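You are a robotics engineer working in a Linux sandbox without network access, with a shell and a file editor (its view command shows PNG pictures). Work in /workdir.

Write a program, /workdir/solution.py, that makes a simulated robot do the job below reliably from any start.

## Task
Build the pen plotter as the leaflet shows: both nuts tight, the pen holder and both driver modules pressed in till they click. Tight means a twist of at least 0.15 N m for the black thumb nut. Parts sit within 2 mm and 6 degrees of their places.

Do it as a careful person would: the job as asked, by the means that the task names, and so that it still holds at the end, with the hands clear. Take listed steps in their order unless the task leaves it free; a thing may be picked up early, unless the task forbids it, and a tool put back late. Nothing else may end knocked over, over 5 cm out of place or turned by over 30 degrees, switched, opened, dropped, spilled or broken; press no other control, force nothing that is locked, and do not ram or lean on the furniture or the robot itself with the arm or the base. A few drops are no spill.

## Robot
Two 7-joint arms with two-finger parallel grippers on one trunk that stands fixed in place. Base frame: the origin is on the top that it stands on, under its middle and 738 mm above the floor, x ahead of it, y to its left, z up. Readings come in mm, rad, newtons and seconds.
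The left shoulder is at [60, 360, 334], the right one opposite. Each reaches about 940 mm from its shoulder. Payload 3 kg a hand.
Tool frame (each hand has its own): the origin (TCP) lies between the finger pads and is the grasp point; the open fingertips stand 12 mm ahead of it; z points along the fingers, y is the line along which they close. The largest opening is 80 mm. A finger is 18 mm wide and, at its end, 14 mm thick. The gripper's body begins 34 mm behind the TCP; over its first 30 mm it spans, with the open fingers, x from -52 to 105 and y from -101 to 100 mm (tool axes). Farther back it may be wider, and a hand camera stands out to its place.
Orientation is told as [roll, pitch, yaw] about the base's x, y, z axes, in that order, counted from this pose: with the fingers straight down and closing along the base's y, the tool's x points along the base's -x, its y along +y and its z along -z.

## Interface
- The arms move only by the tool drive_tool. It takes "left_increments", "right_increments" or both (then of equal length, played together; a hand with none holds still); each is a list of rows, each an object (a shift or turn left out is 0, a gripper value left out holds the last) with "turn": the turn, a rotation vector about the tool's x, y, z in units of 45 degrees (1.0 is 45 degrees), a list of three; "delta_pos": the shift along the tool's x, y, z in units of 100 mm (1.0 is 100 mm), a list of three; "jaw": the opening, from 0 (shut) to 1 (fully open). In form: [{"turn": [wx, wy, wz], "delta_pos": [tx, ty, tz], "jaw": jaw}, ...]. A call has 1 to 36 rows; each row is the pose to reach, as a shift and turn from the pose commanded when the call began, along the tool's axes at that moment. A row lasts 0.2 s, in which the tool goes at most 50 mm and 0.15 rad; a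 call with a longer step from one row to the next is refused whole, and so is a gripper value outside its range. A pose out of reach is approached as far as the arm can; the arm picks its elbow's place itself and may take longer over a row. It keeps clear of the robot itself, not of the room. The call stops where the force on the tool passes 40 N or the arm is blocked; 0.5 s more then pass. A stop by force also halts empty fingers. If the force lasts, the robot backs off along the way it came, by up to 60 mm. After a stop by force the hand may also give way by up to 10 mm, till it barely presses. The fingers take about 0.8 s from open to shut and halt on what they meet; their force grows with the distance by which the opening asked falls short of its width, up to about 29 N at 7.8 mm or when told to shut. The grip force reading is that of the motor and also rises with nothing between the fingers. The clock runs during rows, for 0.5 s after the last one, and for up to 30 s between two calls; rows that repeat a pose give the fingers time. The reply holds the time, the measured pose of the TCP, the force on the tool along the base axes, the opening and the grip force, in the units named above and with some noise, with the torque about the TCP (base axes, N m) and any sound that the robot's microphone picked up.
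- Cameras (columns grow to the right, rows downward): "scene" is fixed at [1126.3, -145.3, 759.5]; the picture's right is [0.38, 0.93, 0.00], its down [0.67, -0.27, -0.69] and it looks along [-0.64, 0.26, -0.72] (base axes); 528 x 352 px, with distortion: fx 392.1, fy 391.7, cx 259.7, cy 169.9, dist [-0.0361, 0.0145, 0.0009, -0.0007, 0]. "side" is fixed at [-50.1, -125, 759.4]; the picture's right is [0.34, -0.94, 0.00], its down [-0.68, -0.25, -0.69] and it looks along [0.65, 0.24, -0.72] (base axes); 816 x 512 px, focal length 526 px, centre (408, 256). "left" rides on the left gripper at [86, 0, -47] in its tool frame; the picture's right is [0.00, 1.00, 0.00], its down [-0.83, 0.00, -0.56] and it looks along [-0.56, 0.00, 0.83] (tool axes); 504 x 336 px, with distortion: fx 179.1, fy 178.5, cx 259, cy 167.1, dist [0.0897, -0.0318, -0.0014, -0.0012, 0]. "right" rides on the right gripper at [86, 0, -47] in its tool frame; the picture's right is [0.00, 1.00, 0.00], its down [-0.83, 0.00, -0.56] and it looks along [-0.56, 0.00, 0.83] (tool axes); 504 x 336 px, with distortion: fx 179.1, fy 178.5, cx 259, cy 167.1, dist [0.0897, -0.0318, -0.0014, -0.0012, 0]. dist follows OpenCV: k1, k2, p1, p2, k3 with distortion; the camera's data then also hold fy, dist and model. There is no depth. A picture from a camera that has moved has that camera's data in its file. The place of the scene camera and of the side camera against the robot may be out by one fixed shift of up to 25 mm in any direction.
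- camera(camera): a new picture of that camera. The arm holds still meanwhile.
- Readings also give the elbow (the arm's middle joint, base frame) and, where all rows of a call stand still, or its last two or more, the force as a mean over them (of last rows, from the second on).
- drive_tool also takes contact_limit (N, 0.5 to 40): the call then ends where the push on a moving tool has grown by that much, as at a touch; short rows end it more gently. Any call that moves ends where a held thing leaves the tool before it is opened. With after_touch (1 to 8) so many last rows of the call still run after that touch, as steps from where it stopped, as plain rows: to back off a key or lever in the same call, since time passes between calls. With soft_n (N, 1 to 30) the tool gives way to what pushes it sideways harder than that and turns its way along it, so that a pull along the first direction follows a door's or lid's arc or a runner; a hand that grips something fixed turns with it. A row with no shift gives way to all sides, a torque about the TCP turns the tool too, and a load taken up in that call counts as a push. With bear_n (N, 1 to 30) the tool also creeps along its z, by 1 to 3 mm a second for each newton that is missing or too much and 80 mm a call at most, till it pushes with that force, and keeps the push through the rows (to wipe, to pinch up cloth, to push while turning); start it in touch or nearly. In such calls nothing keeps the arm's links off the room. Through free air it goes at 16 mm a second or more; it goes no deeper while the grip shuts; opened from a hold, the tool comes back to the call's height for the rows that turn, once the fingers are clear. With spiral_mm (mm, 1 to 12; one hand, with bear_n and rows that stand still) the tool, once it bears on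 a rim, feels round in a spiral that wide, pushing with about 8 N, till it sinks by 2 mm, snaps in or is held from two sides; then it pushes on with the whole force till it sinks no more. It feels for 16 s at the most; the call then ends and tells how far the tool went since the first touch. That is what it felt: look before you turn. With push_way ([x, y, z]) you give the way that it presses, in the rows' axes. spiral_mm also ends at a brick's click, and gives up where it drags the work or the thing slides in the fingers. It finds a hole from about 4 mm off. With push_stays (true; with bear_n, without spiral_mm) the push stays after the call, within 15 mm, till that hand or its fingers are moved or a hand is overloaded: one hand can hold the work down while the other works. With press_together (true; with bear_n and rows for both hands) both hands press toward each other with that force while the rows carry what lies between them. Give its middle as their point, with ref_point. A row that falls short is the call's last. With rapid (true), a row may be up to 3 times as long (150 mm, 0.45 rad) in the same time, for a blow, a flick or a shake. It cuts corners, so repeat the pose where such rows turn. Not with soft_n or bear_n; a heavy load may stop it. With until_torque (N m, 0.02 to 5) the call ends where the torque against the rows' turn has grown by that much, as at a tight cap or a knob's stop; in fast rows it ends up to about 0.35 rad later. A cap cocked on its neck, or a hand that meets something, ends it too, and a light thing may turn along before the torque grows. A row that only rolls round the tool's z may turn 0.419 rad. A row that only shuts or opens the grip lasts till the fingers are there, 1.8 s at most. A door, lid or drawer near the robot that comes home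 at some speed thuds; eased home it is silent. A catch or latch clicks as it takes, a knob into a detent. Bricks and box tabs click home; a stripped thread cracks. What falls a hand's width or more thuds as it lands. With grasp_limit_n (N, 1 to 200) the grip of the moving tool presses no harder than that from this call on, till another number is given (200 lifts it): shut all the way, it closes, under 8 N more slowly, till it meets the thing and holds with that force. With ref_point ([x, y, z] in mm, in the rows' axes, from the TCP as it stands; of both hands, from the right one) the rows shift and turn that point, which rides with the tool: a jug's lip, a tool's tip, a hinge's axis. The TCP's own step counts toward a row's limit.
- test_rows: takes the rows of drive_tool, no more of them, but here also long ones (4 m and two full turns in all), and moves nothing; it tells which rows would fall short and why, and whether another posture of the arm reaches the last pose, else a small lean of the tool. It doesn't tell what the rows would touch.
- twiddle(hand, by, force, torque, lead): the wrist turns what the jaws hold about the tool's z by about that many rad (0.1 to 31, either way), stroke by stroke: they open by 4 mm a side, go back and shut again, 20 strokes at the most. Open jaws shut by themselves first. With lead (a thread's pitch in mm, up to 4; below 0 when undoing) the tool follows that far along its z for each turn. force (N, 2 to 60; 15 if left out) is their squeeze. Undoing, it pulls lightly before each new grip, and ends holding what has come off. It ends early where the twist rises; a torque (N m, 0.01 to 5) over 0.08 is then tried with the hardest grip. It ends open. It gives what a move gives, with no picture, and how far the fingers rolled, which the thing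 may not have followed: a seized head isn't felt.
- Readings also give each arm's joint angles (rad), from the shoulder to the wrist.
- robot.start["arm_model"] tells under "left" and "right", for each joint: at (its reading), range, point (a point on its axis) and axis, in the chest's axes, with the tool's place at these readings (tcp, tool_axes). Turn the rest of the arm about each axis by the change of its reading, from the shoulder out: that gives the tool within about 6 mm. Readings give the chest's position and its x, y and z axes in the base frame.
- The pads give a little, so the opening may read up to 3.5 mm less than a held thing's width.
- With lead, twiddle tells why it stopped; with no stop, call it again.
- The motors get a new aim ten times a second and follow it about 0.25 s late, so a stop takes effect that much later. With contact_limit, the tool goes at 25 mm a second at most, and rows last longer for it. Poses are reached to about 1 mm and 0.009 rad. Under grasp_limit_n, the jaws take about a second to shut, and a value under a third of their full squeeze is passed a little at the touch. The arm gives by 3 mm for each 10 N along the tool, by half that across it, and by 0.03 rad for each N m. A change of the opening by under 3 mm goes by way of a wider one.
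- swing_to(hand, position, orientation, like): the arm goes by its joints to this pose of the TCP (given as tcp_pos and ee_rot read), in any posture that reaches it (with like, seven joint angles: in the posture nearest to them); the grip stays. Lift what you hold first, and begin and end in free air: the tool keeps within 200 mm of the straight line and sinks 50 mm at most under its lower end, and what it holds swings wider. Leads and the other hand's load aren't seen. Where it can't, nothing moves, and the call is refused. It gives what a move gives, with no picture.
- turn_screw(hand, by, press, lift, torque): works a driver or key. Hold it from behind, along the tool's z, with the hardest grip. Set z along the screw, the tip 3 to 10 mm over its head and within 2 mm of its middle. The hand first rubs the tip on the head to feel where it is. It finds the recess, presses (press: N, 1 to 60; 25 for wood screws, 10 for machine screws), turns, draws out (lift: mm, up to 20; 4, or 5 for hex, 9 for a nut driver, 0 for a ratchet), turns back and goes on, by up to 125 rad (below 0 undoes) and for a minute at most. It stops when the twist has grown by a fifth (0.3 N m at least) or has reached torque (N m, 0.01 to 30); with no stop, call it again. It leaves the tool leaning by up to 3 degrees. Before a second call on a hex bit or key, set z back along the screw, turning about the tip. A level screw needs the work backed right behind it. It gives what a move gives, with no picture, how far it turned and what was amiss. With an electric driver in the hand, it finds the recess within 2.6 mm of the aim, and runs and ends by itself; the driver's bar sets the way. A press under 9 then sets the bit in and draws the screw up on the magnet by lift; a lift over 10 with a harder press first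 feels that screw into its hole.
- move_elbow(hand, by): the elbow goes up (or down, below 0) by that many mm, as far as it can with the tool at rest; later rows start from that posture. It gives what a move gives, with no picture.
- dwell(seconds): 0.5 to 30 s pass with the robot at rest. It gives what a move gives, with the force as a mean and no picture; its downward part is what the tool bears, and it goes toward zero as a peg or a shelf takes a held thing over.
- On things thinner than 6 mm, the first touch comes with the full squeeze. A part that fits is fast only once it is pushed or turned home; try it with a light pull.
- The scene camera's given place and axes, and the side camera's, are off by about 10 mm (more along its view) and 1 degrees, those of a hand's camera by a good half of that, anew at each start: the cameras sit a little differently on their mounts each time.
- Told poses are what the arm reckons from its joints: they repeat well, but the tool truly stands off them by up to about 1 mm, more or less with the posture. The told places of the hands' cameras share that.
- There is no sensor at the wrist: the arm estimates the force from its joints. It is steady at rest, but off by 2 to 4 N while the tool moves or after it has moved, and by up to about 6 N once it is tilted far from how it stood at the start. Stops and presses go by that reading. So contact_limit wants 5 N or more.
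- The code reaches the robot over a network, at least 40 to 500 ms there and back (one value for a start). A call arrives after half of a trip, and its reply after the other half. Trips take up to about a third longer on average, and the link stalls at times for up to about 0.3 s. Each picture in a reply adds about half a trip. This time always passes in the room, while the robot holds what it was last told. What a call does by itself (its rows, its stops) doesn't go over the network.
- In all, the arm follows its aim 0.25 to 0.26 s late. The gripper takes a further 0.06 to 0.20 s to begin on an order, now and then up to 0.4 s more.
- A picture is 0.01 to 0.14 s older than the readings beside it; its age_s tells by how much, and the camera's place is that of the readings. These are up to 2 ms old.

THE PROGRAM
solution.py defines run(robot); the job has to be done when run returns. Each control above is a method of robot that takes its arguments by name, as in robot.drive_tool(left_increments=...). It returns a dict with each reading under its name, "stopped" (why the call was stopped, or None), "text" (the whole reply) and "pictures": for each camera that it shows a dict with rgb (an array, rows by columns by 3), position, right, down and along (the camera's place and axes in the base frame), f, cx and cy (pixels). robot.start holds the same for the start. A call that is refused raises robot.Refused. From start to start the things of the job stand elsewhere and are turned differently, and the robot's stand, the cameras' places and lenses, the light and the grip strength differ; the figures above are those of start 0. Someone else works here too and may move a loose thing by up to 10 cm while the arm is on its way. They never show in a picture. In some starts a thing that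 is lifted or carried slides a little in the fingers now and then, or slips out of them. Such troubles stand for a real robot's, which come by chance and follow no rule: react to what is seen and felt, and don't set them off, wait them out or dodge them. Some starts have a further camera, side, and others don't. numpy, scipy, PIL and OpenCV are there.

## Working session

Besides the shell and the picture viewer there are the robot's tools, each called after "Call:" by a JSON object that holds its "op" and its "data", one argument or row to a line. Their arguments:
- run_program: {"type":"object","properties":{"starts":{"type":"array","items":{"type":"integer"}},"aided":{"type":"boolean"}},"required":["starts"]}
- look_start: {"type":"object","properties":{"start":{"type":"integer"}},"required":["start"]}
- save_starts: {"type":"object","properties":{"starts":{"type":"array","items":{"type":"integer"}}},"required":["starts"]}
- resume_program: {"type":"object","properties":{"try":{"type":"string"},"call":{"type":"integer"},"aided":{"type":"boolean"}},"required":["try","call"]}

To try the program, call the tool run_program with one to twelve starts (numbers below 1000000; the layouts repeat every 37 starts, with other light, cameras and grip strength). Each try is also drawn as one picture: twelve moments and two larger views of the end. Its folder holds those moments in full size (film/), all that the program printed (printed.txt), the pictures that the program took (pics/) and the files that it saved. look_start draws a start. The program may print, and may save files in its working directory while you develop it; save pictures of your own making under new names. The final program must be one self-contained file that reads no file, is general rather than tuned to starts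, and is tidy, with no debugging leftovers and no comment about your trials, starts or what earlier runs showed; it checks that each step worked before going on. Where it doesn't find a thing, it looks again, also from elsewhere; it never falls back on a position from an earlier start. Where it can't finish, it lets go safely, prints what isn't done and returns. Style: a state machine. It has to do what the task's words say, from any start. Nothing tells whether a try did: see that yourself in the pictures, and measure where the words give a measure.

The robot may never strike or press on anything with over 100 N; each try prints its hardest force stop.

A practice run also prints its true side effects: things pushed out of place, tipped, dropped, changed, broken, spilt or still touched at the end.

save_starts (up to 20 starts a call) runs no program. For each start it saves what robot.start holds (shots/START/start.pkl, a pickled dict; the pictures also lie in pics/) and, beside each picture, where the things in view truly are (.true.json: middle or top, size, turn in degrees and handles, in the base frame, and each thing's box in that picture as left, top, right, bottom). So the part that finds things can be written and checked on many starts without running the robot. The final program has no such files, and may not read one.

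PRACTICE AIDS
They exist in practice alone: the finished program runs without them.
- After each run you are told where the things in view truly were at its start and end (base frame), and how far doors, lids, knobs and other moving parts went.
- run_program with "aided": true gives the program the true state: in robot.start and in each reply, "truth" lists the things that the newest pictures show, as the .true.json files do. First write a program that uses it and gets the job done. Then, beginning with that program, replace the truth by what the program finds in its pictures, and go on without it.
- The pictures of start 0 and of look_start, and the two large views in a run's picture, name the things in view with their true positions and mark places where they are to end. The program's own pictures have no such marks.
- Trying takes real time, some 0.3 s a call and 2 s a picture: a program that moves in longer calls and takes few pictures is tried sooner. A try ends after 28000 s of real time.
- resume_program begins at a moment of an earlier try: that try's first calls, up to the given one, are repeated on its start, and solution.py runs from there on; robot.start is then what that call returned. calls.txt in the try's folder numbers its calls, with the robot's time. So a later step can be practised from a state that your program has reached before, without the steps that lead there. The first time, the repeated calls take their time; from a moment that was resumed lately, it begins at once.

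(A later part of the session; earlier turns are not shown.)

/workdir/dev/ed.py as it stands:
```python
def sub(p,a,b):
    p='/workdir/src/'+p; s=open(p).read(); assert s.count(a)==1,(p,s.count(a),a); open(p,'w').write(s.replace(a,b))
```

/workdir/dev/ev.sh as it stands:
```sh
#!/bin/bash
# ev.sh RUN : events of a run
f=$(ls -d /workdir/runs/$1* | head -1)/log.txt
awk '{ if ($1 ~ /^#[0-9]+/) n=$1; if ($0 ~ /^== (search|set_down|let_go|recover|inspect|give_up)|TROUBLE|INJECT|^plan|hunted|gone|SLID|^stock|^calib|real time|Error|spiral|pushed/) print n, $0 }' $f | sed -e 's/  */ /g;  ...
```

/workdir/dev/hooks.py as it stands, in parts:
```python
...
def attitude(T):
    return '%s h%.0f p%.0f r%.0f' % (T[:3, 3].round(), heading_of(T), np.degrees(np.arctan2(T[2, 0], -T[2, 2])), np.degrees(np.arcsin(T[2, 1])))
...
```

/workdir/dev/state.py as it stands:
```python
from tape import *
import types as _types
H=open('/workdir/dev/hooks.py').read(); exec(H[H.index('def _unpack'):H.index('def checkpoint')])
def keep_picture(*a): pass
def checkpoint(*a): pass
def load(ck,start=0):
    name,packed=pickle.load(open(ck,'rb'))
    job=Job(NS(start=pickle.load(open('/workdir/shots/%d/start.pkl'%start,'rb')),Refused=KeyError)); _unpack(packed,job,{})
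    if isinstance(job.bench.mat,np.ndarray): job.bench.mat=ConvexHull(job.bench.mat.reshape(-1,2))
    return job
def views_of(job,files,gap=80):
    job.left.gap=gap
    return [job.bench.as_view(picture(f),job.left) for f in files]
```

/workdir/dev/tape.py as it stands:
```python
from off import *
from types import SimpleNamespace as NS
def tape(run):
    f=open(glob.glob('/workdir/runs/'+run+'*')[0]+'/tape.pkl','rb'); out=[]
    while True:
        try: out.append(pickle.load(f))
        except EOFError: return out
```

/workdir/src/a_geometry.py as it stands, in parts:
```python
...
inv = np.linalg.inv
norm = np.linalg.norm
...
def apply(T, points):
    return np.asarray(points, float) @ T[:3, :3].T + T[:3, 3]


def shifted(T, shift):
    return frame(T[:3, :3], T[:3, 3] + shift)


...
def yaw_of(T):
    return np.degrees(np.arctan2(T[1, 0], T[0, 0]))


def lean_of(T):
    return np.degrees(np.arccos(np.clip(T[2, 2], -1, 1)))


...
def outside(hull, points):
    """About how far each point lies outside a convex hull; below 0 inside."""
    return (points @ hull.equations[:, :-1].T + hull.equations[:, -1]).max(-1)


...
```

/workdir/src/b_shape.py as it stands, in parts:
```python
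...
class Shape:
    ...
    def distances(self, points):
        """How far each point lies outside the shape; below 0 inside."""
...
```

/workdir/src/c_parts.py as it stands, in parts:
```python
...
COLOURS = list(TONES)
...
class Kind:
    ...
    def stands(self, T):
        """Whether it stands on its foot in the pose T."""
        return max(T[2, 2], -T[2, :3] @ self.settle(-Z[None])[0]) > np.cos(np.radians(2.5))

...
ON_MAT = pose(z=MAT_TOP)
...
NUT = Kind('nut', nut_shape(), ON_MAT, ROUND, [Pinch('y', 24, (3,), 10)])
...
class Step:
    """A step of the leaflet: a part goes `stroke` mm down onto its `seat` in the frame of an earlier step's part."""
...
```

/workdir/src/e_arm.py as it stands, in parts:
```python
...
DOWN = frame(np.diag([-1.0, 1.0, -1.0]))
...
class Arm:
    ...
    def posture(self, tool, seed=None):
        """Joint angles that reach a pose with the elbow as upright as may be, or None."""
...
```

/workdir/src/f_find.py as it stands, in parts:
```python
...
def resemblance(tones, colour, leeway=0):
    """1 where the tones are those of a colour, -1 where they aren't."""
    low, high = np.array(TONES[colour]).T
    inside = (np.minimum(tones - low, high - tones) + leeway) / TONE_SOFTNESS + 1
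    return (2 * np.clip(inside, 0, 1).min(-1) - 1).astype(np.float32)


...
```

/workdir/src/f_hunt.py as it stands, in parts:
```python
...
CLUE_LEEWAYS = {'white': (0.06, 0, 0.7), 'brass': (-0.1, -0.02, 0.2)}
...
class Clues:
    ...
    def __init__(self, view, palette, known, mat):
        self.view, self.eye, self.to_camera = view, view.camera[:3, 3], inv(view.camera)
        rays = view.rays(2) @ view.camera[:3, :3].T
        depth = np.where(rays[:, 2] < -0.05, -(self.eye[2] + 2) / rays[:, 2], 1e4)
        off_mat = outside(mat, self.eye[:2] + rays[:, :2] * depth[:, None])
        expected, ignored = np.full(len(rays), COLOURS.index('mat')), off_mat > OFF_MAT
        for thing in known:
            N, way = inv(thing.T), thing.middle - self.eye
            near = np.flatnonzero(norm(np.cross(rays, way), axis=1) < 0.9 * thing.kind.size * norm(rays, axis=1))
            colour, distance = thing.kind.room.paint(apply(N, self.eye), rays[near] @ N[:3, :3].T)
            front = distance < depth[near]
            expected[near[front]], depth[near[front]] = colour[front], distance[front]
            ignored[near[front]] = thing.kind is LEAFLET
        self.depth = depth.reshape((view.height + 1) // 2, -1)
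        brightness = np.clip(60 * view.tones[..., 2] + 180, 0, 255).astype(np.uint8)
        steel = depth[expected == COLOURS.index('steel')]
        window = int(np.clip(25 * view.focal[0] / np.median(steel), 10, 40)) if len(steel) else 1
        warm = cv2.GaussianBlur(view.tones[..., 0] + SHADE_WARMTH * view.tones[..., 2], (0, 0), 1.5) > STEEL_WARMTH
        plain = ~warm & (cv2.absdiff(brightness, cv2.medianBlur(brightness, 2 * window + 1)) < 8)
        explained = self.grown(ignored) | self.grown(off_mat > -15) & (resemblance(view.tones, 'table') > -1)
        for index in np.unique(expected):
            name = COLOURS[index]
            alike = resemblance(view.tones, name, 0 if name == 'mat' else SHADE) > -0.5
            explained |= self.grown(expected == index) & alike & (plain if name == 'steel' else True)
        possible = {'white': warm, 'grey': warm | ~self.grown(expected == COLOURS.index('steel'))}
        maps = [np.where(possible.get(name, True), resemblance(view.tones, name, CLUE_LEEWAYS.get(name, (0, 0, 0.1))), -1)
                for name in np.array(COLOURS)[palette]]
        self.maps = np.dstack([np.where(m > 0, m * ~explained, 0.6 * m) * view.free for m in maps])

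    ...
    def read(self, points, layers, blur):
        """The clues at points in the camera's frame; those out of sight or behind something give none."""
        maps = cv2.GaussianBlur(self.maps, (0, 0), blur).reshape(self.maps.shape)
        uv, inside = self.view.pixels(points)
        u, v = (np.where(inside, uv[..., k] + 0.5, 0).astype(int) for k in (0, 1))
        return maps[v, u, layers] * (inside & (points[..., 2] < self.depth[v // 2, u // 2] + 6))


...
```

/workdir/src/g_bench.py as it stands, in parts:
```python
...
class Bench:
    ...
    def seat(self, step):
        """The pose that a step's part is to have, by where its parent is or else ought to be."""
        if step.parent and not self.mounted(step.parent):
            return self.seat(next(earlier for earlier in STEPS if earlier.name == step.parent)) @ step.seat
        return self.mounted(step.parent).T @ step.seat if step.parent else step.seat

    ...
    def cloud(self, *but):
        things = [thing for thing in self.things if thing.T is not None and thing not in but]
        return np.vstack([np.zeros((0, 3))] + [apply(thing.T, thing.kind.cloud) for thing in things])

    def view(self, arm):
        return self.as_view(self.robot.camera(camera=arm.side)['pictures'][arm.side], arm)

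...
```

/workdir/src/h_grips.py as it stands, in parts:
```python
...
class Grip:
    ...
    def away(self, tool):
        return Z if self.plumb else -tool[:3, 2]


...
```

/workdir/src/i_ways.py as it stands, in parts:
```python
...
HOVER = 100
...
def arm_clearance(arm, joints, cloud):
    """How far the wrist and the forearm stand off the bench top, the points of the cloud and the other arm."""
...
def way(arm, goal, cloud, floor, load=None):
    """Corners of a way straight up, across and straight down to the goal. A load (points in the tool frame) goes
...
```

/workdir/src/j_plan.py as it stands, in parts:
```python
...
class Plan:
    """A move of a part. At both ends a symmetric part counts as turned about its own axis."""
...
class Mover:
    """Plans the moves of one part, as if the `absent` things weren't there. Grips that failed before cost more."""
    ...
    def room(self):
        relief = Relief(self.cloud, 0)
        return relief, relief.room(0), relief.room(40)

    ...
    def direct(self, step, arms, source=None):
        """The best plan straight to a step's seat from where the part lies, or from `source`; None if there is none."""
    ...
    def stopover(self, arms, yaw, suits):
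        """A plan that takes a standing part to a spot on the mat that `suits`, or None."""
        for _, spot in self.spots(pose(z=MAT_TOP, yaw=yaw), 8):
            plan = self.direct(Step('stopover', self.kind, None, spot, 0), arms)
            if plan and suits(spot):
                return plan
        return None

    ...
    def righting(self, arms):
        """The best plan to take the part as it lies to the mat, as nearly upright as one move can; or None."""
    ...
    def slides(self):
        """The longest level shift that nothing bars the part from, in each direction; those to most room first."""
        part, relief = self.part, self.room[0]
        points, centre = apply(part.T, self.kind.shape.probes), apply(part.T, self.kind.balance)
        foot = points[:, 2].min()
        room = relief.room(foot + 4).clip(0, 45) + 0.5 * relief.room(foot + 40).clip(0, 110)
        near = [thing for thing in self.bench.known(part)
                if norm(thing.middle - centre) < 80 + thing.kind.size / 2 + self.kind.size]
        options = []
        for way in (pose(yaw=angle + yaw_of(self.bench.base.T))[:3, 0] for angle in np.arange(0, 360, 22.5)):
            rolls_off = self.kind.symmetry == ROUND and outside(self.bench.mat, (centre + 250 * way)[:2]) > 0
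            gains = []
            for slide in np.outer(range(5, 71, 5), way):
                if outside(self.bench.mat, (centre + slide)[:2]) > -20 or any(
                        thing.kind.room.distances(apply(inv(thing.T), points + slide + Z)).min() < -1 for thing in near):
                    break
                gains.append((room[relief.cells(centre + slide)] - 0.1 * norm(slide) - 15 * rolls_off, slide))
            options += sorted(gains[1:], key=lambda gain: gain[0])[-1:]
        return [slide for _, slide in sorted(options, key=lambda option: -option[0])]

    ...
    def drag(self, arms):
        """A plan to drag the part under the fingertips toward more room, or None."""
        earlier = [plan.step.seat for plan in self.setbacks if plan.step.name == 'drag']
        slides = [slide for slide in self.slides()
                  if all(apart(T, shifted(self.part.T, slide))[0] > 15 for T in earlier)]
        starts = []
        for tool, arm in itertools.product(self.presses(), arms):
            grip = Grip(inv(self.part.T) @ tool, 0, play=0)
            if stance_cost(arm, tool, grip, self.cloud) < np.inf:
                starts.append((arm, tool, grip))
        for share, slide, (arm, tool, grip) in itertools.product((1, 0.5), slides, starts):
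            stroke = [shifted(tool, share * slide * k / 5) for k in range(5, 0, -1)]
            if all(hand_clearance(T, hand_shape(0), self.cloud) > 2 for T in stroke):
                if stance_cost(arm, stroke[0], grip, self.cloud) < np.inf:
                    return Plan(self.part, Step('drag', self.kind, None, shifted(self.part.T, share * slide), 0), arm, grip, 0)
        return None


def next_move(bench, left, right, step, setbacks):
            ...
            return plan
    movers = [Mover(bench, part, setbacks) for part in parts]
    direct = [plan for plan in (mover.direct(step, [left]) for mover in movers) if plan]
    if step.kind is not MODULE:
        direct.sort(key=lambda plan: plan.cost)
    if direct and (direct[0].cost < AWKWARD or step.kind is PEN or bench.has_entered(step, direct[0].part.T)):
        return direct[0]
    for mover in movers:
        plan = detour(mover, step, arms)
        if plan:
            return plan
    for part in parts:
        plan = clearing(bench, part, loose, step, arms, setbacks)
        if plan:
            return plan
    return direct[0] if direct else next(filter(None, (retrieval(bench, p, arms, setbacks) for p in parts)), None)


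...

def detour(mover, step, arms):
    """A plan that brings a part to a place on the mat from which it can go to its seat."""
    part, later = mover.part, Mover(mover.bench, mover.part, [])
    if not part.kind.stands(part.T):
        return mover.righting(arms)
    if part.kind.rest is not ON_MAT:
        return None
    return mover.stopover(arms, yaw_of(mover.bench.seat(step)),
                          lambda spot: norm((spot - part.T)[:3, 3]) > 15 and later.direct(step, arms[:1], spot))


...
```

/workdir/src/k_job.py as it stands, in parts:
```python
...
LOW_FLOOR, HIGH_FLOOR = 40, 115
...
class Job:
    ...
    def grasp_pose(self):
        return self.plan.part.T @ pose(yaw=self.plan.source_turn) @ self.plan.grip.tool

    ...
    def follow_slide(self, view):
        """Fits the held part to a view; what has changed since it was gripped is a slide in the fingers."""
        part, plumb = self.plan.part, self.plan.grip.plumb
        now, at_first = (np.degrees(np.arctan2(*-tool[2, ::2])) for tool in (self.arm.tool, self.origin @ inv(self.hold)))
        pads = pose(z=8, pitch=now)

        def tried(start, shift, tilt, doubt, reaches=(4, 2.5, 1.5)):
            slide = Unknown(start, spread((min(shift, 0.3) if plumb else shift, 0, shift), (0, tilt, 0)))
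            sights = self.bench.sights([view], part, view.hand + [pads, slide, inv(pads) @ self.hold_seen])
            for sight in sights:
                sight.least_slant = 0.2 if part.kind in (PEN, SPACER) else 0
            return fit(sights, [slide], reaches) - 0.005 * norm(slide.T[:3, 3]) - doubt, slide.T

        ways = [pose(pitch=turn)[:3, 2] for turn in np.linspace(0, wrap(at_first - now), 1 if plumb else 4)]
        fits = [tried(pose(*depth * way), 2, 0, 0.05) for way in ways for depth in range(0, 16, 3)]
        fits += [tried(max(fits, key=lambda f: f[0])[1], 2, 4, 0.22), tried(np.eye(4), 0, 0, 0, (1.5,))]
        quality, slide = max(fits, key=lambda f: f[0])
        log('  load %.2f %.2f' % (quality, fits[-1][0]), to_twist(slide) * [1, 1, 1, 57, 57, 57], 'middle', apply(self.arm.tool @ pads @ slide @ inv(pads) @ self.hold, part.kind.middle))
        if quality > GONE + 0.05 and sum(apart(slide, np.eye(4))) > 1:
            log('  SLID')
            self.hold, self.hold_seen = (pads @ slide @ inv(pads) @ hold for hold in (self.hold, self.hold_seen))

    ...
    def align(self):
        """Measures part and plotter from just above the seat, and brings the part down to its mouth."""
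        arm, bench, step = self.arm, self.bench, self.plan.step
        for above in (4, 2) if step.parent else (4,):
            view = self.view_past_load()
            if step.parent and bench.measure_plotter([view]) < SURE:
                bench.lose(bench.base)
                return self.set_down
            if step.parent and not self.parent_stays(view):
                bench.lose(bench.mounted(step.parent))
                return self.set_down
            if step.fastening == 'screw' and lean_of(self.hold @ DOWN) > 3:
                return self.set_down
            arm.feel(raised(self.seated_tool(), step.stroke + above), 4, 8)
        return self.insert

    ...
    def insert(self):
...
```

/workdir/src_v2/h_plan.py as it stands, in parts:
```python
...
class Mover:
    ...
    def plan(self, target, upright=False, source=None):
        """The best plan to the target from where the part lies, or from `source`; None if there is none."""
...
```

```bash
cd /workdir; python3 -c "
import cv2,numpy as np
ims=[cv2.imread('runs/025_start15/fit%d.jpg'%n)[250:750,450:1050] for n in (279,282,308)]
cv2.imwrite('v/see.png',np.hstack(ims))"; cat src/d_fit.py; cat dev/fs.py
```

```text
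# ----------------------------------------------------------------------------
# Measuring: shapes are fitted to the edges in the pictures
# ----------------------------------------------------------------------------

PIXEL_SPREAD = 1.0
LEAST_EDGE = 5.0


class Unknown:
    """A pose that is being estimated, with its prior; a spread of 0 holds that axis fixed."""

    def __init__(self, prior, deviations, start=None):
        self.prior = prior.copy()
        self.T = (prior if start is None else start).copy()
        self.deviations = np.maximum(deviations, 1e-6)
        self.error = self.deviations


def chained(links):
    """The product of a chain of poses and unknowns, and the frame of each unknown in it."""
    T, frames = np.eye(4), []
    for link in links:
        T = T @ (link.T if isinstance(link, Unknown) else link)
        if isinstance(link, Unknown):
            frames.append((link, T))
    return T, frames


class View:
    """A picture, its lens, and the chain of poses that leads to its camera."""

    def __init__(self, picture):
        self.rgb = picture['rgb'].astype(np.float32)
        self.height, self.width = self.rgb.shape[:2]
        self.focal = np.array([picture['f'], picture.get('fy', picture['f'])])
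        self.centre = np.array([picture['cx'], picture['cy']])
        self.distortion = np.array(picture.get('dist', np.zeros(5)), float)
        axes = np.column_stack([picture['right'], picture['down'], picture['along']])
        self.told = frame(Rotation.from_matrix(axes).as_matrix(), picture['position'])
        self.links = [self.told]
        self.hand = self.slack = None
        self.blockers = []
        self.tones = self.likeness = self.free = None

    @property
    def camera(self):
        return chained(self.links)[0]

    def pixels(self, points):
        """Pixel of each point (camera frame), and whether it lies in the picture."""
        depth = np.maximum(points[..., 2], 1e-3)
        x, y = points[..., 0] / depth, points[..., 1] / depth
        k1, k2, p1, p2, k3 = self.distortion
        r2 = np.minimum(x * x + y * y, 3.0)
        radial = 1 + r2 * (k1 + r2 * (k2 + r2 * k3))
        bent = np.stack([x * radial + 2 * p1 * x * y + p2 * (r2 + 2 * x * x),
                         y * radial + p1 * (r2 + 2 * y * y) + 2 * p2 * x * y], -1)
        uv = bent * self.focal + self.centre
        inside = (r2 < 3.0) & (uv > 4).all(-1) & (uv < (self.width - 5, self.height - 5)).all(-1)
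        return uv, inside

    def rays(self, step):
        """The ray (camera frame) through the middle of each square of `step` pixels, row by row."""
        lens = np.array([[self.focal[0], 0, self.centre[0]], [0, self.focal[1], self.centre[1]], [0, 0, 1]])
        pixels = np.dstack(np.meshgrid(np.arange(0, self.width, step), np.arange(0, self.height, step)))
        rays = cv2.undistortPoints(pixels.reshape(-1, 1, 2) + (step - 1) / 2, lens, self.distortion)[:, 0]
        return np.c_[rays, np.ones(len(rays))]

    def project(self, points):
        return self.pixels(apply(inv(self.camera), points))

    def sample(self, image, uv, method=cv2.INTER_LINEAR):
        uv = np.clip(uv, -1e3, 1e4).astype(np.float32)
        return cv2.remap(image, uv[..., 0], uv[..., 1], method, borderMode=cv2.BORDER_REPLICATE)


class Sight:
    """One shape, placed by a chain of poses, in one view; `others` (shape, chain) may hide it.
    Edges that slant from the picture's columns by less than `least_slant` are left out."""

    def __init__(self, view, shape, links, others=()):
        self.view, self.shape, self.links, self.others = view, shape, links, list(others)
        self.least_slant = 0

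    def to_camera(self):
        return inv(self.view.camera) @ chained(self.links)[0]

    def hidden(self, eye, points):
        """Which points of this shape lie behind other shapes."""
        hidden, T = np.zeros(len(points), bool), chained(self.links)[0]
        for shape, links in self.others + self.view.blockers:
            N = inv(chained(links)[0]) @ T
            hidden |= shape.hides(apply(N, eye), apply(N, points), 0.4)
        return hidden

    def choose_edges(self):
        """Keeps the edge points that the view shows clear of each other, and the outline if few are left."""
        M = self.to_camera()
        eye = inv(M)[:3, 3]
        points, tangents = self.shape.edges(eye)
        uv, inside = self.view.pixels(apply(M, points))
        way = self.view.pixels(apply(M, points + 0.2 * tangents))[0] - uv
        keep = np.flatnonzero(inside & (norm(way, axis=1) > 0.04))
        keep = keep[~self.shape.hides(eye, points[keep], -0.15)]
        keep = keep[~self.hidden(eye, points[keep])]
        uv, way = uv[keep], way[keep] / norm(way[keep], axis=1)[:, None]
        normals = np.c_[-way[:, 1], way[:, 0]]
        clear = np.ones(len(keep), bool)
        if len(keep):
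            i, j = cKDTree(uv).query_pairs(3.0, output_type='ndarray').T
            gap = np.abs(((uv[j] - uv[i]) * normals[i]).sum(1))
            crowded = (gap > 0.6) & (gap < 2.2) & (np.abs((way[i] * way[j]).sum(1)) > 0.95)
            clear[np.r_[i[crowded], j[crowded]]] = False
            if clear.mean() < 0.4:
                clear |= self.on_outline(M, points[keep], normals)
        clear &= np.abs(normals[:, 1]) >= self.least_slant
        self.points, self.normals = points[keep[clear]], normals[clear]

    def on_outline(self, M, points, normals):
        """Which edge points have nothing of the shape on one of their sides, as seen from the camera."""
        seen = apply(M, points)
        aside = np.c_[0.5 * normals * seen[:, 2:] / self.view.focal, np.zeros(len(seen))]
        depths = [self.shape.depths(inv(M)[:3, 3], (seen + side * aside) @ M[:3, :3]).min(0) for side in (-1, 1)]
        return np.isinf(depths).any(0)

    def match(self, reach):
        """Finds for each edge point the picture's edge within `reach` pixels across it."""
        self.choose_edges()
        self.found, self.strength = np.zeros((0, 2)), np.zeros(0)
        if not len(self.points):
            return
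        uv = self.view.pixels(apply(self.to_camera(), self.points))[0]
        steps = np.arange(-reach - 1, reach + 1.01, 0.5)
        across = uv[:, None] + steps[:, None] * self.normals[:, None]
        along = self.normals[:, None, ::-1] * (1, -1)
        profile = sum(self.view.sample(self.view.rgb, across + k * along, cv2.INTER_CUBIC) for k in (-1, 0, 1)) / 3
        slope = norm(profile[:, 2:] - profile[:, :-2], axis=2)
        left, middle, right = slope[:, :-2], slope[:, 1:-1], slope[:, 2:]
        steps = steps[2:-2]
        merit = np.sqrt(middle) * ((middle >= left) & (middle > right)) * np.exp(-(steps / reach) ** 2)
        best = np.arange(len(uv)), merit.argmax(1)
        fine = 0.25 * (right - left)[best] / np.maximum((2 * middle - left - right)[best], 1e-3)
        self.found = uv + (steps[best[1]] + np.clip(fine, -0.25, 0.25))[:, None] * self.normals
        self.strength = np.where(merit[best] > 0, middle[best], 0)

    def misfit(self, points=None):
        uv = self.view.pixels(apply(self.to_camera(), self.points if points is None else points))[0]
        return ((uv - self.found) * self.normals).sum(1)

    def weights(self, misfit, scale):
        trust = np.clip((self.strength - LEAST_EDGE) / (3 * LEAST_EDGE), 0, 1)
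        return trust / (1 + (misfit / scale) ** 2) ** 2 / PIXEL_SPREAD ** 2

    def gradients(self):
        """The misfit, and its derivative by the twist of each unknown that takes part."""
        T, movers = chained(self.links)
        misfit = self.misfit()
        slope = np.stack([self.misfit(self.points + 0.01 * axis) - misfit for axis in np.eye(3)], 1) / 0.01
        derivatives = []
        for sign, frames in ((1, movers), (-1, chained(self.view.links)[1])):
            for unknown, F in frames:
                N = inv(F) @ T
                g = sign * slope @ N[:3, :3].T
                derivatives.append((unknown, np.hstack([g, np.cross(apply(N, self.points), g)])))
        return misfit, derivatives

    def agreeing(self):
        """The number of edge points that lie on an edge of the picture."""
        return int(((np.abs(self.misfit()) < 0.8) & (self.strength > LEAST_EDGE)).sum()) if len(self.points) else 0


def agreement(sights):
    """The share of edge points that agree; it tends to a half where there are few of them."""
    return (sum(s.agreeing() for s in sights) + 2) / (sum(len(s.points) for s in sights) + 4)


def fit(sights, unknowns, reaches=(5, 3, 2, 1.5)):
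    """Robust least squares over the unknowns; gives the share of edge points that agree."""
    slot = {id(u): slice(6 * k, 6 * k + 6) for k, u in enumerate(unknowns)}
    deviations = np.concatenate([u.deviations for u in unknowns])
    for reach in reaches:
        for sight in sights:
            sight.match(reach)
        for scale in (0.8 * reach, 0.5 * reach, 0.4 * reach):
            H = np.eye(len(deviations))
            b = np.concatenate([to_twist(inv(u.T) @ u.prior) for u in unknowns]) / deviations
            for sight in sights:
                if len(sight.points):
                    misfit, derivatives = sight.gradients()
                    J = np.zeros((len(misfit), len(deviations)))
                    for unknown, derivative in derivatives:
                        if id(unknown) in slot:
                            J[:, slot[id(unknown)]] += derivative * unknown.deviations
                    weighted = J.T * sight.weights(misfit, scale)
                    H += weighted @ J
                    b -= weighted @ misfit
            step = np.linalg.solve(H, b) * deviations
            for u in unknowns:
                u.T = u.T @ from_twist(step[slot[id(u)]])
    errors = np.sqrt(np.diag(inv(H))) * deviations
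    for u in unknowns:
        u.error = errors[slot[id(u)]]
    return agreement(sights)


# regression of follow_slide over recorded align views
from state import *
from see import pics
import re
import off
off.SLANT,off.B1,off.B2,off.MINQ=[float(os.environ.get(k,d)) for k,d in (('SL',0.2),('B1',0.05),('B2',0.1),('MQ',0.35))]
off.QUAL={'a':agreement,'m':lambda s:merit(s)[0],'c':lambda s:agreement(s)+0.5*colour_share(s[0])[1]-0.4 if s else 0}[os.environ.get('Q','a')]
NM={v:k for k,v in NAMES.items()}
def cases(pats):
    for pat in pats:
      for R in sorted(glob.glob('/workdir/runs/'+pat+'*')):
        P=pics(R); tp=tape(os.path.basename(R)); first=int(sorted(os.listdir(R+'/ck'))[0][:3])
        L=open(R+'/log.txt').read().split('\n')
        for ck in sorted(glob.glob(R+'/ck/*_align.pkl')):
            n=int(os.path.basename(ck)[:3])
            lifts=[c for c in sorted(glob.glob(R+'/ck/*_lift.pkl')) if int(os.path.basename(c)[:3])<=n]
            if n+1 not in P or not lifts: continue
            g=int(os.path.basename(lifts[-1])[:3])
            if g not in P: continue
            yield R,P,g,n,tp,first
def true_mid(tp,k,kind,near):
    for name,kw,rep in tp[k::-1]:
        c=[np.array(t['centre']) for t in (rep.get('truth') or []) if t['name']==NM[kind]] if isinstance(rep,dict) else []
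        if c: return min(c,key=lambda p:norm(p-near))
def one(R,P,g,n,tp,first,fake=0,early=0):
    job=load(R+'/ck/%03d_lift.pkl'%g); arm=job.arm; part=job.plan.part
    view=job.bench.as_view(picture(P[g]),arm); hold0=job.hold
    job.see_hold(view) if hasattr(job,'see_hold') else None
    hs=job.hold_seen; lifted=arm.tool
    job=load(R+'/ck/%03d_align.pkl'%n); up=unit(((1-early)*job.arm.tool[2,:3]+early*lifted[2,:3])*(1,0,1)); hs,hold0=(pose(*fake*up)@h for h in (hs,hold0)); job.hold_seen=hs; job.hold=hold0; job.origin=lifted@hold0
    view=job.bench.as_view(picture(P[n+1]),job.arm); job.follow_slide(view)
    kind=job.plan.part.kind; a,b=(apply(job.arm.tool@h,kind.middle) for h in (hold0,job.hold))
    cams=[i for i,e in enumerate(tp) if e[0]=='camera']; calls=[int(m) for m in re.findall(r'#(\d+) camera',open(R+'/log.txt').read())]
    t=true_mid(tp,cams[calls.index(n+1)],kind.name,a)
    true=t-a if t is not None else np.zeros(3)
    fk=-fake*job.arm.tool[:3,:3]@up
    if norm(true-fk)<3.3: true=fk
    return kind.name,job.plan.grip.plumb,true,b-a,apart(hold0,job.hold)[1],job,view
if __name__=='__main__':
    VERBOSE[0]='-v' in sys.argv; rng=np.random.default_rng(0); E={0:[],1:[]}
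    for c in cases([a for a in sys.argv[1:] if a!='-v']):
      for fake in (0,rng.uniform(1.5,11)):
        try: k,plumb,true,est,ang,*_=one(*c,fake,rng.random())
        except Exception as e: print('err',os.path.basename(c[0]),c[3],repr(e)); continue
        E[fake>0].append((norm(true-est),ang))
        if norm(true-est)>1.2 or ang>2: print(os.path.basename(c[0]),c[3],k,'plumb' if plumb else 'free','fake %.1f'%fake,'true',true.round(1),'est',est.round(1),'ang %.1f'%ang, 'BAD' if norm(true-est)>2.5 else '')
    for f in E: e=np.array(E[f]); print(f,len(e),'mean err',e.mean(0),'>1.2:',(e[:,0]>1.2).sum(),'>2.5:',(e[:,0]>2.5).sum(),'ang>2',(e[:,1]>2).sum())
```

View /workdir/v/see.png

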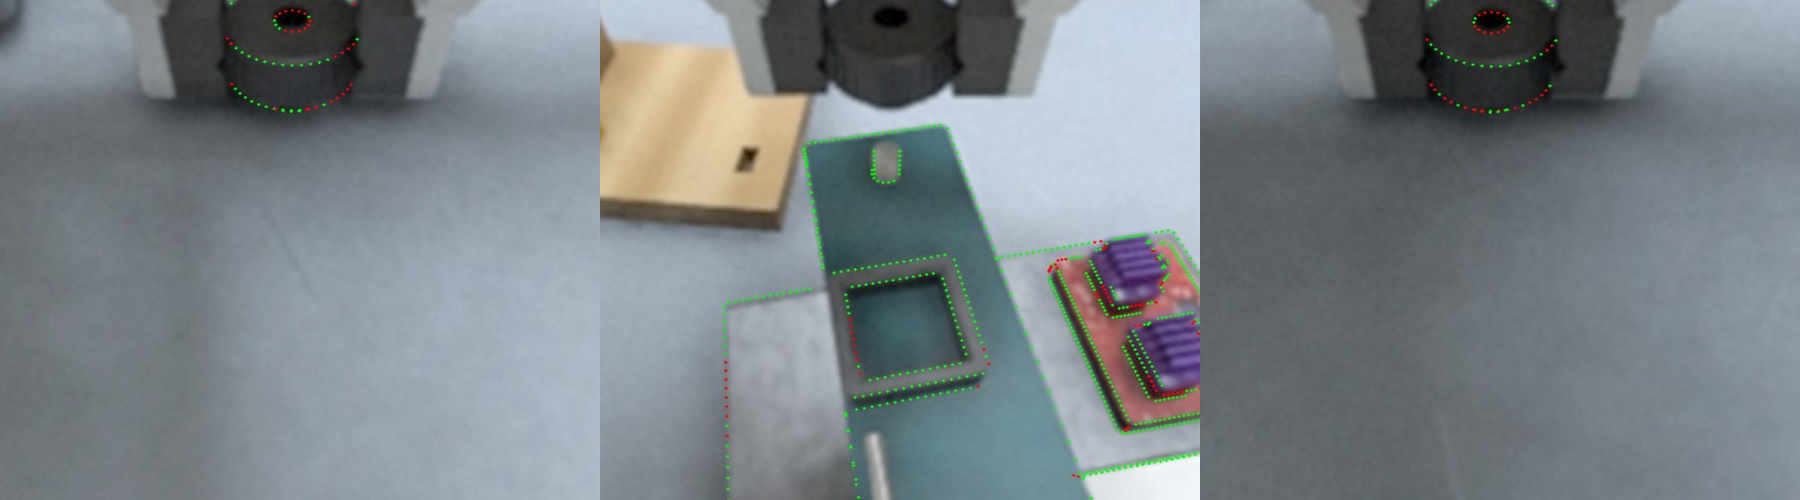

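```bash
cd /workdir/dev; export OMP_NUM_THREADS=1 OPENBLAS_NUM_THREADS=1; python3 - <<'E'
from ed import sub
sub('k_job.py','''            if step.fastening == 'screw' and lean_of(self.hold @ DOWN) > 3:
                return self.set_down
''','')
sub('k_job.py','''        fits += [tried(max(fits, key=lambda f: f[0])[1], 2, 4, 0.22), tried(np.eye(4), 0, 0, 0, (1.5,))]
''','''        if part.kind is not NUT:
            fits.append(tried(max(fits, key=lambda f: f[0])[1], 2, 4, 0.22))
        fits.append(tried(np.eye(4), 0, 0, 0, (1.5,)))
''')
sub('j_plan.py','''        plan = detour(mover, step, arms)
''','''        plan = detour(mover, step, arms, direct[0].cost - 12 if direct else np.inf)
''')
sub('j_plan.py','''def detour(mover, step, arms):
    """A plan that brings a part to a place on the mat from which it can go to its seat."""
    part, later = mover.part, Mover(mover.bench, mover.part, [])
    if not part.kind.stands(part.T):
        return mover.righting(arms)
    if part.kind.rest is not ON_MAT:
        return None
    return mover.stopover(arms, yaw_of(mover.bench.seat(step)),
                          lambda spot: norm((spot - part.T)[:3, 3]) > 15 and later.direct(step, arms[:1], spot))
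''','''def detour(mover, step, arms, bound):
    """A plan that brings a part to a place on the mat from which it goes to its seat at a cost under `bound`."""
    def suits(spot):
        onward = norm((spot - part.T)[:3, 3]) > 15 and mover.direct(step, arms[:1], spot)
        return onward and onward.cost < bound

    part = mover.part
    if not part.kind.stands(part.T):
        return mover.righting(arms)
    return mover.stopover(arms, yaw_of(mover.bench.seat(step)), suits) if part.kind.rest is ON_MAT else None
''')
E
grep -n -B3 "no clear way" ../runs/025_start1[36]/log.txt | grep -v TRUE | cut -c1-220; for r in 13 16; do awk '/^ *#[0-9]+/{n=$1} /no clear way/{print n}' ../runs/025_start$r/log.txt; done
```

```text
../runs/025_start13/log.txt-908-== choose left spacer
../runs/025_start13/log.txt-909-plan 11 left spacer right spacer w 20 [ 1.87  0.   60.44] turns 315 332 from [254. 164.  62.] h-45 p19 r-0 to [605. 220.  78.] h-15 p19 r0 lean 0 -> 0
../runs/025_start13/log.txt-910-== approach right spacer
../runs/025_start13/log.txt:911:TROUBLE the left hand finds no clear way
--
../runs/025_start13/log.txt-1234-== choose right nut
../runs/025_start13/log.txt-1235-plan 9 left motor gantry motor w 18 [ 0.  -1.  19.5] turns 0 0 from [250.  22.  21.] h90 p0 r0 to [559. 218. 112.] h12 p-0 r0 lean 0 -> 0
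../runs/025_start13/log.txt-1236-== approach gantry motor
../runs/025_start13/log.txt:1237:TROUBLE the left hand finds no clear way
--
../runs/025_start16/log.txt-1059-plan 11 left motor gantry motor w 18 [-0.   -2.05 20.57] turns 0 0 from [205.   1.  23.] h79 p-7 r0 to [599. 190. 113.] h-3 p-7 r0 lean 0 -> 0
../runs/025_start16/log.txt-1060-== approach gantry motor
../runs/025_start16/log.txt-1061-  #440 t=1020 move_elbow hand=left by=200 [282.9  62.  232.6] [ 0.2 14.9  0.2] F [ 0.7  2.1 -1.2] gap 79.6 left hand out of reach, approached as far as the arm can: row 1
../runs/025_start16/log.txt:1062:TROUBLE the left hand finds no clear way
#389
#510
#440
```

```bash
cd /workdir/dev; export OMP_NUM_THREADS=1 OPENBLAS_NUM_THREADS=1; cat > /tmp/t.py <<'E'
import sys; sys.path.insert(0,'/workdir/dev')
from state import *
for run,n in (('025_start13',389),('025_start13',510),('025_start16',439)):
    cks=sorted(glob.glob('/workdir/runs/%s/ck/%03d_*'%(run,n))); print([os.path.basename(c) for c in cks])
    job=load([c for c in cks if 'recover' in c or 'approach' in c][-1]); arm=job.left; B=job.bench
    print(job.plan.step.name, attitude(arm.aim), attitude(job.grasp_pose()), arm.joints)
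    G=way.__globals__
    def reach(arm,poses,cloud,joints=None):
        for k,T in enumerate(poses):
            before,joints=joints,arm.posture(T,joints)
            if joints is None: print('   no IK',k,len(poses),attitude(T),before); return False
            if arm_clearance(arm,joints,cloud)<2: print('   clear',k,len(poses),attitude(T)); return False
            if k and np.abs(joints-before).max()>0.8: print('   leap',k,len(poses),attitude(T),before,joints); return False
        return True
    G['reachable']=reach
    tool=job.grasp_pose(); away=job.plan.grip.away(tool); goal=shifted(tool, away * np.clip(124 - tool[2, 3], 50, HOVER))
    try: way(arm,goal,B.cloud(),HIGH_FLOOR); print('ok')
    except Trouble as e: print(e)
    G['reachable']=reachable
E
timeout 100 python /tmp/t.py | cut -c1-150 | awk '/no IK|clear |leap/{c++; if (c>5) next} !/no IK|clear |leap/{c=0} {print}'; tail -3 ../runs/025_start13/log.txt;  ./ev.sh 025_start13 | grep -A1 "no clear"; ./ev.sh 025_start16 | grep -A2 "no clear"
```

```text
['389_approach.pkl', '389_back_off.pkl', '389_choose.pkl', '389_recover.pkl']
right spacer [431. 182. 107.] h-15 p7 r-0 [254. 164.  62.] h-45 p19 r-0 [ 0.45  0.11 -0.01  2.61  0.05  0.54  0.13]
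   no IK 6 8 [254. 164. 129.] h-45 p19 r-0 [ 0.74 -0.19  0.01  2.87  0.01  0.78  0.  ]
   no IK 12 14 [254. 164. 129.] h-45 p19 r-0 [ 0.77 -0.19  0.01  2.87  0.    0.79 -0.  ]
   no IK 3 12 [339. 173. 127.] h-31 p0 r0 [ 0.53 -0.12  0.02  2.87  0.01  0.39  0.08]
   no IK 19 21 [254. 164. 129.] h-45 p19 r-0 [ 0.75 -0.15  0.02  2.82 -0.01  0.8  -0.02]
   no IK 16 24 [312. 140. 127.] h-45 p0 r0 [ 0.67 -0.11  0.03  2.86  0.01  0.39 -0.09]
['510_approach.pkl', '510_back_off.pkl', '510_choose.pkl', '510_recover.pkl']
gantry motor [603. 221. 143.] h-15 p-0 r0 [250.  22.  21.] h90 p0 r0 [ 0.55  0.33 -0.3   2.18  0.15  0.65 -0.12]
   leap 30 32 [250.  22. 127.] h90 p0 r0 [ 0.81 -0.04  0.23  2.77  0.02  0.41 -3.57] [ 1.96 -0.06 -0.93  2.77 -0.13  0.42 -3.57]
   leap 30 33 [254.  24. 127.] h92 p0 r0 [ 0.79 -0.03  0.23  2.76  0.02  0.41 -3.53] [ 1.74 -0.05 -0.71  2.77 -0.08  0.41 -3.57]
   leap 30 33 [253.  24. 127.] h92 p0 r0 [ 0.79 -0.04  0.23  2.77  0.02  0.41 -3.53] [ 1.7  -0.05 -0.67  2.77 -0.08  0.41 -3.57]
   leap 65 67 [250.  22. 127.] h90 p0 r0 [ 1.12 -0.04 -0.07  2.77 -0.01  0.41 -3.57] [ 1.96 -0.06 -0.93  2.77 -0.13  0.42 -3.57]
   no IK 20 68 [480.  70. 127.] h90 p0 r0 [ 0.72  0.24 -0.11  2.37  0.05  0.54  2.  ]
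['439_approach.pkl', '439_choose.pkl']
gantry motor [283.  62. 233.] h0 p15 r0 [205.   1.  23.] h79 p-7 r0 [ 0.28 -0.34  0.57  2.62  0.43  1.04  0.55]
   leap 36 38 [205.   1. 128.] h79 p-7 r0 [ 1.21 -0.02 -0.03  2.7  -0.09  0.56 -3.5 ] [ 2.09 -0.03 -0.9   2.7  -0.16  0.57 -3.57]
   leap 37 39 [205.   1. 128.] h79 p-7 r0 [ 1.08 -0.01  0.12  2.7  -0.11  0.56 -3.57] [ 2.09 -0.03 -0.9   2.7  -0.16  0.57 -3.57]
   leap 35 39 [206.   2. 128.] h82 p0 r0 [ 1.23 -0.05 -0.05  2.77 -0.01  0.42 -3.53] [ 2.09 -0.07 -0.94  2.77 -0.14  0.42 -3.57]
   leap 66 68 [205.   1. 128.] h79 p-7 r0 [ 0.86 -0.01  0.32  2.7  -0.1   0.57 -3.54] [ 2.09 -0.03 -0.9   2.7  -0.16  0.57 -3.57]
   leap 65 68 [205.   1. 128.] h79 p0 r0 [ 1.47 -0.04 -0.31  2.77 -0.03  0.41 -3.57] [ 2.25 -0.09 -1.11  2.77 -0.2   0.42 -3.57]
  #702 t=1715 left=18 [479.9  69.7 299.6] [ 0.1 -0.1  0. ] F [ 0.8  0.6 -0.8] gap 80.1
  elbow 2 [ 0.7  -0.07 -0.09  2.24 -0.01  0.97  0.61]
real time 1560 cpu 397
#389 TROUBLE the left hand finds no clear way
#389 == recover right spacer
--
#510 TROUBLE the left hand finds no clear way
#510 == recover gantry motor
#440 TROUBLE the left hand finds no clear way
#440 == recover gantry motor
#440 plan 18 motor gantry motor w18 from [205 1 23] h-101 p7 to [599 190 113] h177 p7
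```

```bash
cd /workdir; cat build.sh; cat src/a_geometry.py; cat > final.sh <<'E'
#!/bin/bash
# final.sh OUT : the program without development lines
cat /workdir/src/*.py | grep -v '^ *\(log\|keep_picture\|checkpoint\)(' | python3 -c "
import sys; sys.stdout.write(sys.stdin.read().rstrip() + '\n')" > $1
python3 -c "import ast,sys; ast.parse(open('$1').read())"
awk 'length > 120 {print FILENAME": "FNR": "length}' $1
E
chmod +x final.sh; ./final.sh /tmp/final.py; python3 -m pyflakes /tmp/final.py; wc /tmp/final.py; grep -n "log(\|attitude\|keep_" /tmp/final.py; grep -n -B1 -A1 "^ *\(log\|keep_picture\)(" src/*.py | grep -c .
```

```text
#!/bin/bash
# usage: build.sh [checkpoint]  -> development build
cd /workdir; cat src/*.py dev/hooks.py > solution.py; echo "RESUME = '$1'" >> solution.py; python3 -m py_compile solution.py
import itertools
from collections import Counter
from dataclasses import dataclass
from functools import cache, cached_property

import cv2
import numpy as np
from scipy import ndimage
from scipy.spatial import ConvexHull, cKDTree
from scipy.spatial.transform import Rotation

# ----------------------------------------------------------------------------
# Poses: 4 x 4 matrices, lengths in mm, angles in degrees unless said otherwise
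# ----------------------------------------------------------------------------

X, Y, Z = np.eye(3)
inv = np.linalg.inv
norm = np.linalg.norm


def frame(rotation, origin=(0, 0, 0)):
    T = np.eye(4)
    T[:3, :3], T[:3, 3] = rotation, origin
    return T


def pose(x=0, y=0, z=0, yaw=0, pitch=0, roll=0):
    return frame(Rotation.from_euler('xyz', [roll, pitch, yaw], degrees=True).as_matrix(), (x, y, z))


def from_twist(twist):
    """The pose of a shift (mm) followed by a rotation vector (rad)."""
    return frame(Rotation.from_rotvec(twist[3:]).as_matrix(), twist[:3])


def to_twist(T):
    return np.r_[T[:3, 3], Rotation.from_matrix(T[:3, :3]).as_rotvec()]


def apply(T, points):
    return np.asarray(points, float) @ T[:3, :3].T + T[:3, 3]


def shifted(T, shift):
    return frame(T[:3, :3], T[:3, 3] + shift)


def raised(T, height):
    return shifted(T, Z * height)


def yaw_of(T):
    return np.degrees(np.arctan2(T[1, 0], T[0, 0]))


def lean_of(T):
    return np.degrees(np.arccos(np.clip(T[2, 2], -1, 1)))


def unit(vector):
    return vector / norm(vector)


def wrap(angle):
    return (angle + 180) % 360 - 180


def apart(A, B):
    """Distance and angle between two poses."""
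    twist = to_twist(inv(A) @ B)
    return norm(twist[:3]), np.degrees(norm(twist[3:]))


def between(A, B, share):
    return A @ from_twist(to_twist(inv(A) @ B) * share)


def outside(hull, points):
    """About how far each point lies outside a convex hull; below 0 inside."""
    return (points @ hull.equations[:, :-1].T + hull.equations[:, -1]).max(-1)


def farthest_apart(points, count):
    chosen = [points[norm(points - points.mean(0), axis=1).argmax()]]
    while len(chosen) < count:
        chosen.append(points[cKDTree(chosen).query(points)[0].argmax()])
    return np.array(chosen)


def spread(shift, turn):
    """Standard deviations of a pose: three shifts (mm) and three turns (degrees)."""
    return np.r_[np.broadcast_to(shift, 3), np.radians(np.broadcast_to(turn, 3))]


/tmp/final.py: 1111: 122
/tmp/final.py: 1955: 121
/tmp/final.py: 1985: 127
/tmp/final.py: 2347: 122
  2540  15405 127530 /tmp/final.py
918:    logs = np.log(cv2.GaussianBlur(rgb, (0, 0), 0.6) + 12)
956:    brightness = np.percentile(tones[on_mat, 2], 60) if on_mat.mean() > 0.02 else np.log(165)
91
python3.13: No module named pyflakes
```

```bash
cd /workdir/dev; python3 - <<'E'
from ed import sub
sub('f_hunt.py',"""        maps = [np.where(possible.get(name, True), resemblance(view.tones, name, CLUE_LEEWAYS.get(name, (0, 0, 0.1))), -1)
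                for name in np.array(COLOURS)[palette]]
""","""        names = [COLOURS[k] for k in palette]
        maps = [resemblance(view.tones, name, CLUE_LEEWAYS.get(name, (0, 0, 0.1))) for name in names]
        maps = [np.where(possible.get(name, True), m, -1) for name, m in zip(names, maps)]
""")
sub('j_plan.py',"""                if outside(self.bench.mat, (centre + slide)[:2]) > -20 or any(
                        thing.kind.room.distances(apply(inv(thing.T), points + slide + Z)).min() < -1 for thing in near):
                    break
""","""                gaps = (thing.kind.room.distances(apply(inv(thing.T), points + slide + Z)).min() for thing in near)
                if outside(self.bench.mat, (centre + slide)[:2]) > -20 or min(gaps, default=0) < -1:
                    break
""")
sub('j_plan.py',"""                    return Plan(self.part, Step('drag', self.kind, None, shifted(self.part.T, share * slide), 0), arm, grip, 0)
""","""                    step = Step('drag', self.kind, None, shifted(self.part.T, share * slide), 0)
                    return Plan(self.part, step, arm, grip, 0)
""")
sub('k_job.py',"""        now, at_first = (np.degrees(np.arctan2(*-tool[2, ::2])) for tool in (self.arm.tool, self.origin @ inv(self.hold)))
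""","""        tools = self.arm.tool, self.origin @ inv(self.hold)
        now, at_first = (np.degrees(np.arctan2(*-tool[2, ::2])) for tool in tools)
""")
E
cat > lint.py <<'E'
import ast,sys,re
from collections import Counter
src=open(sys.argv[1]).read(); tree=ast.parse(src)
loads=Counter(n.id for n in ast.walk(tree) if isinstance(n,ast.Name) and isinstance(n.ctx,ast.Load))
attrs=Counter(n.attr for n in ast.walk(tree) if isinstance(n,ast.Attribute) and isinstance(n.ctx,ast.Load))
for n in ast.walk(tree):
    if isinstance(n,(ast.FunctionDef,ast.ClassDef)) and not loads[n.name] and not attrs[n.name] and not n.name.startswith('__'): print('unused def',n.name)
    if isinstance(n,ast.Attribute) and isinstance(n.ctx,ast.Store) and not attrs[n.attr]: print('unused attr',n.attr,n.lineno)
    if isinstance(n,ast.FunctionDef):
        l={m.id for m in ast.walk(n) if isinstance(m,ast.Name) and isinstance(m.ctx,ast.Load)}
        for m in ast.walk(n):
            if isinstance(m,ast.Name) and isinstance(m.ctx,ast.Store) and m.id not in l and m.id!='_': print('unused local',n.name,m.id)
        for a in n.args.args:
            if a.arg not in l: print('unused arg',n.name,a.arg)
for n in tree.body:
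    if isinstance(n,ast.Assign):
        for m in ast.walk(n):
            if isinstance(m,ast.Name) and isinstance(m.ctx,ast.Store) and not loads[m.id]: print('unused global',m.id)
import builtins
defined={n.name for n in ast.walk(tree) if isinstance(n,(ast.FunctionDef,ast.ClassDef,ast.ExceptHandler))}|{n.id for n in ast.walk(tree) if isinstance(n,ast.Name) and isinstance(n.ctx,ast.Store)}|{n.arg for n in ast.walk(tree) if isinstance(n,ast.arg)}|{a.asname or a.name for n in ast.walk(tree) if isinstance(n,(ast.Import,ast.ImportFrom)) for a in n.names}
print('undefined',[k for k in loads if k not in defined and not hasattr(builtins,k)])
E
cd ..; ./final.sh /tmp/final.py; python3 dev/lint.py /tmp/final.py
```

```text
unused arg sample self
unused arg crowding self
unused arg lose self
unused attr error 513
unused attr error 699
unused attr force 760
unused attr torque 761
undefined []
```

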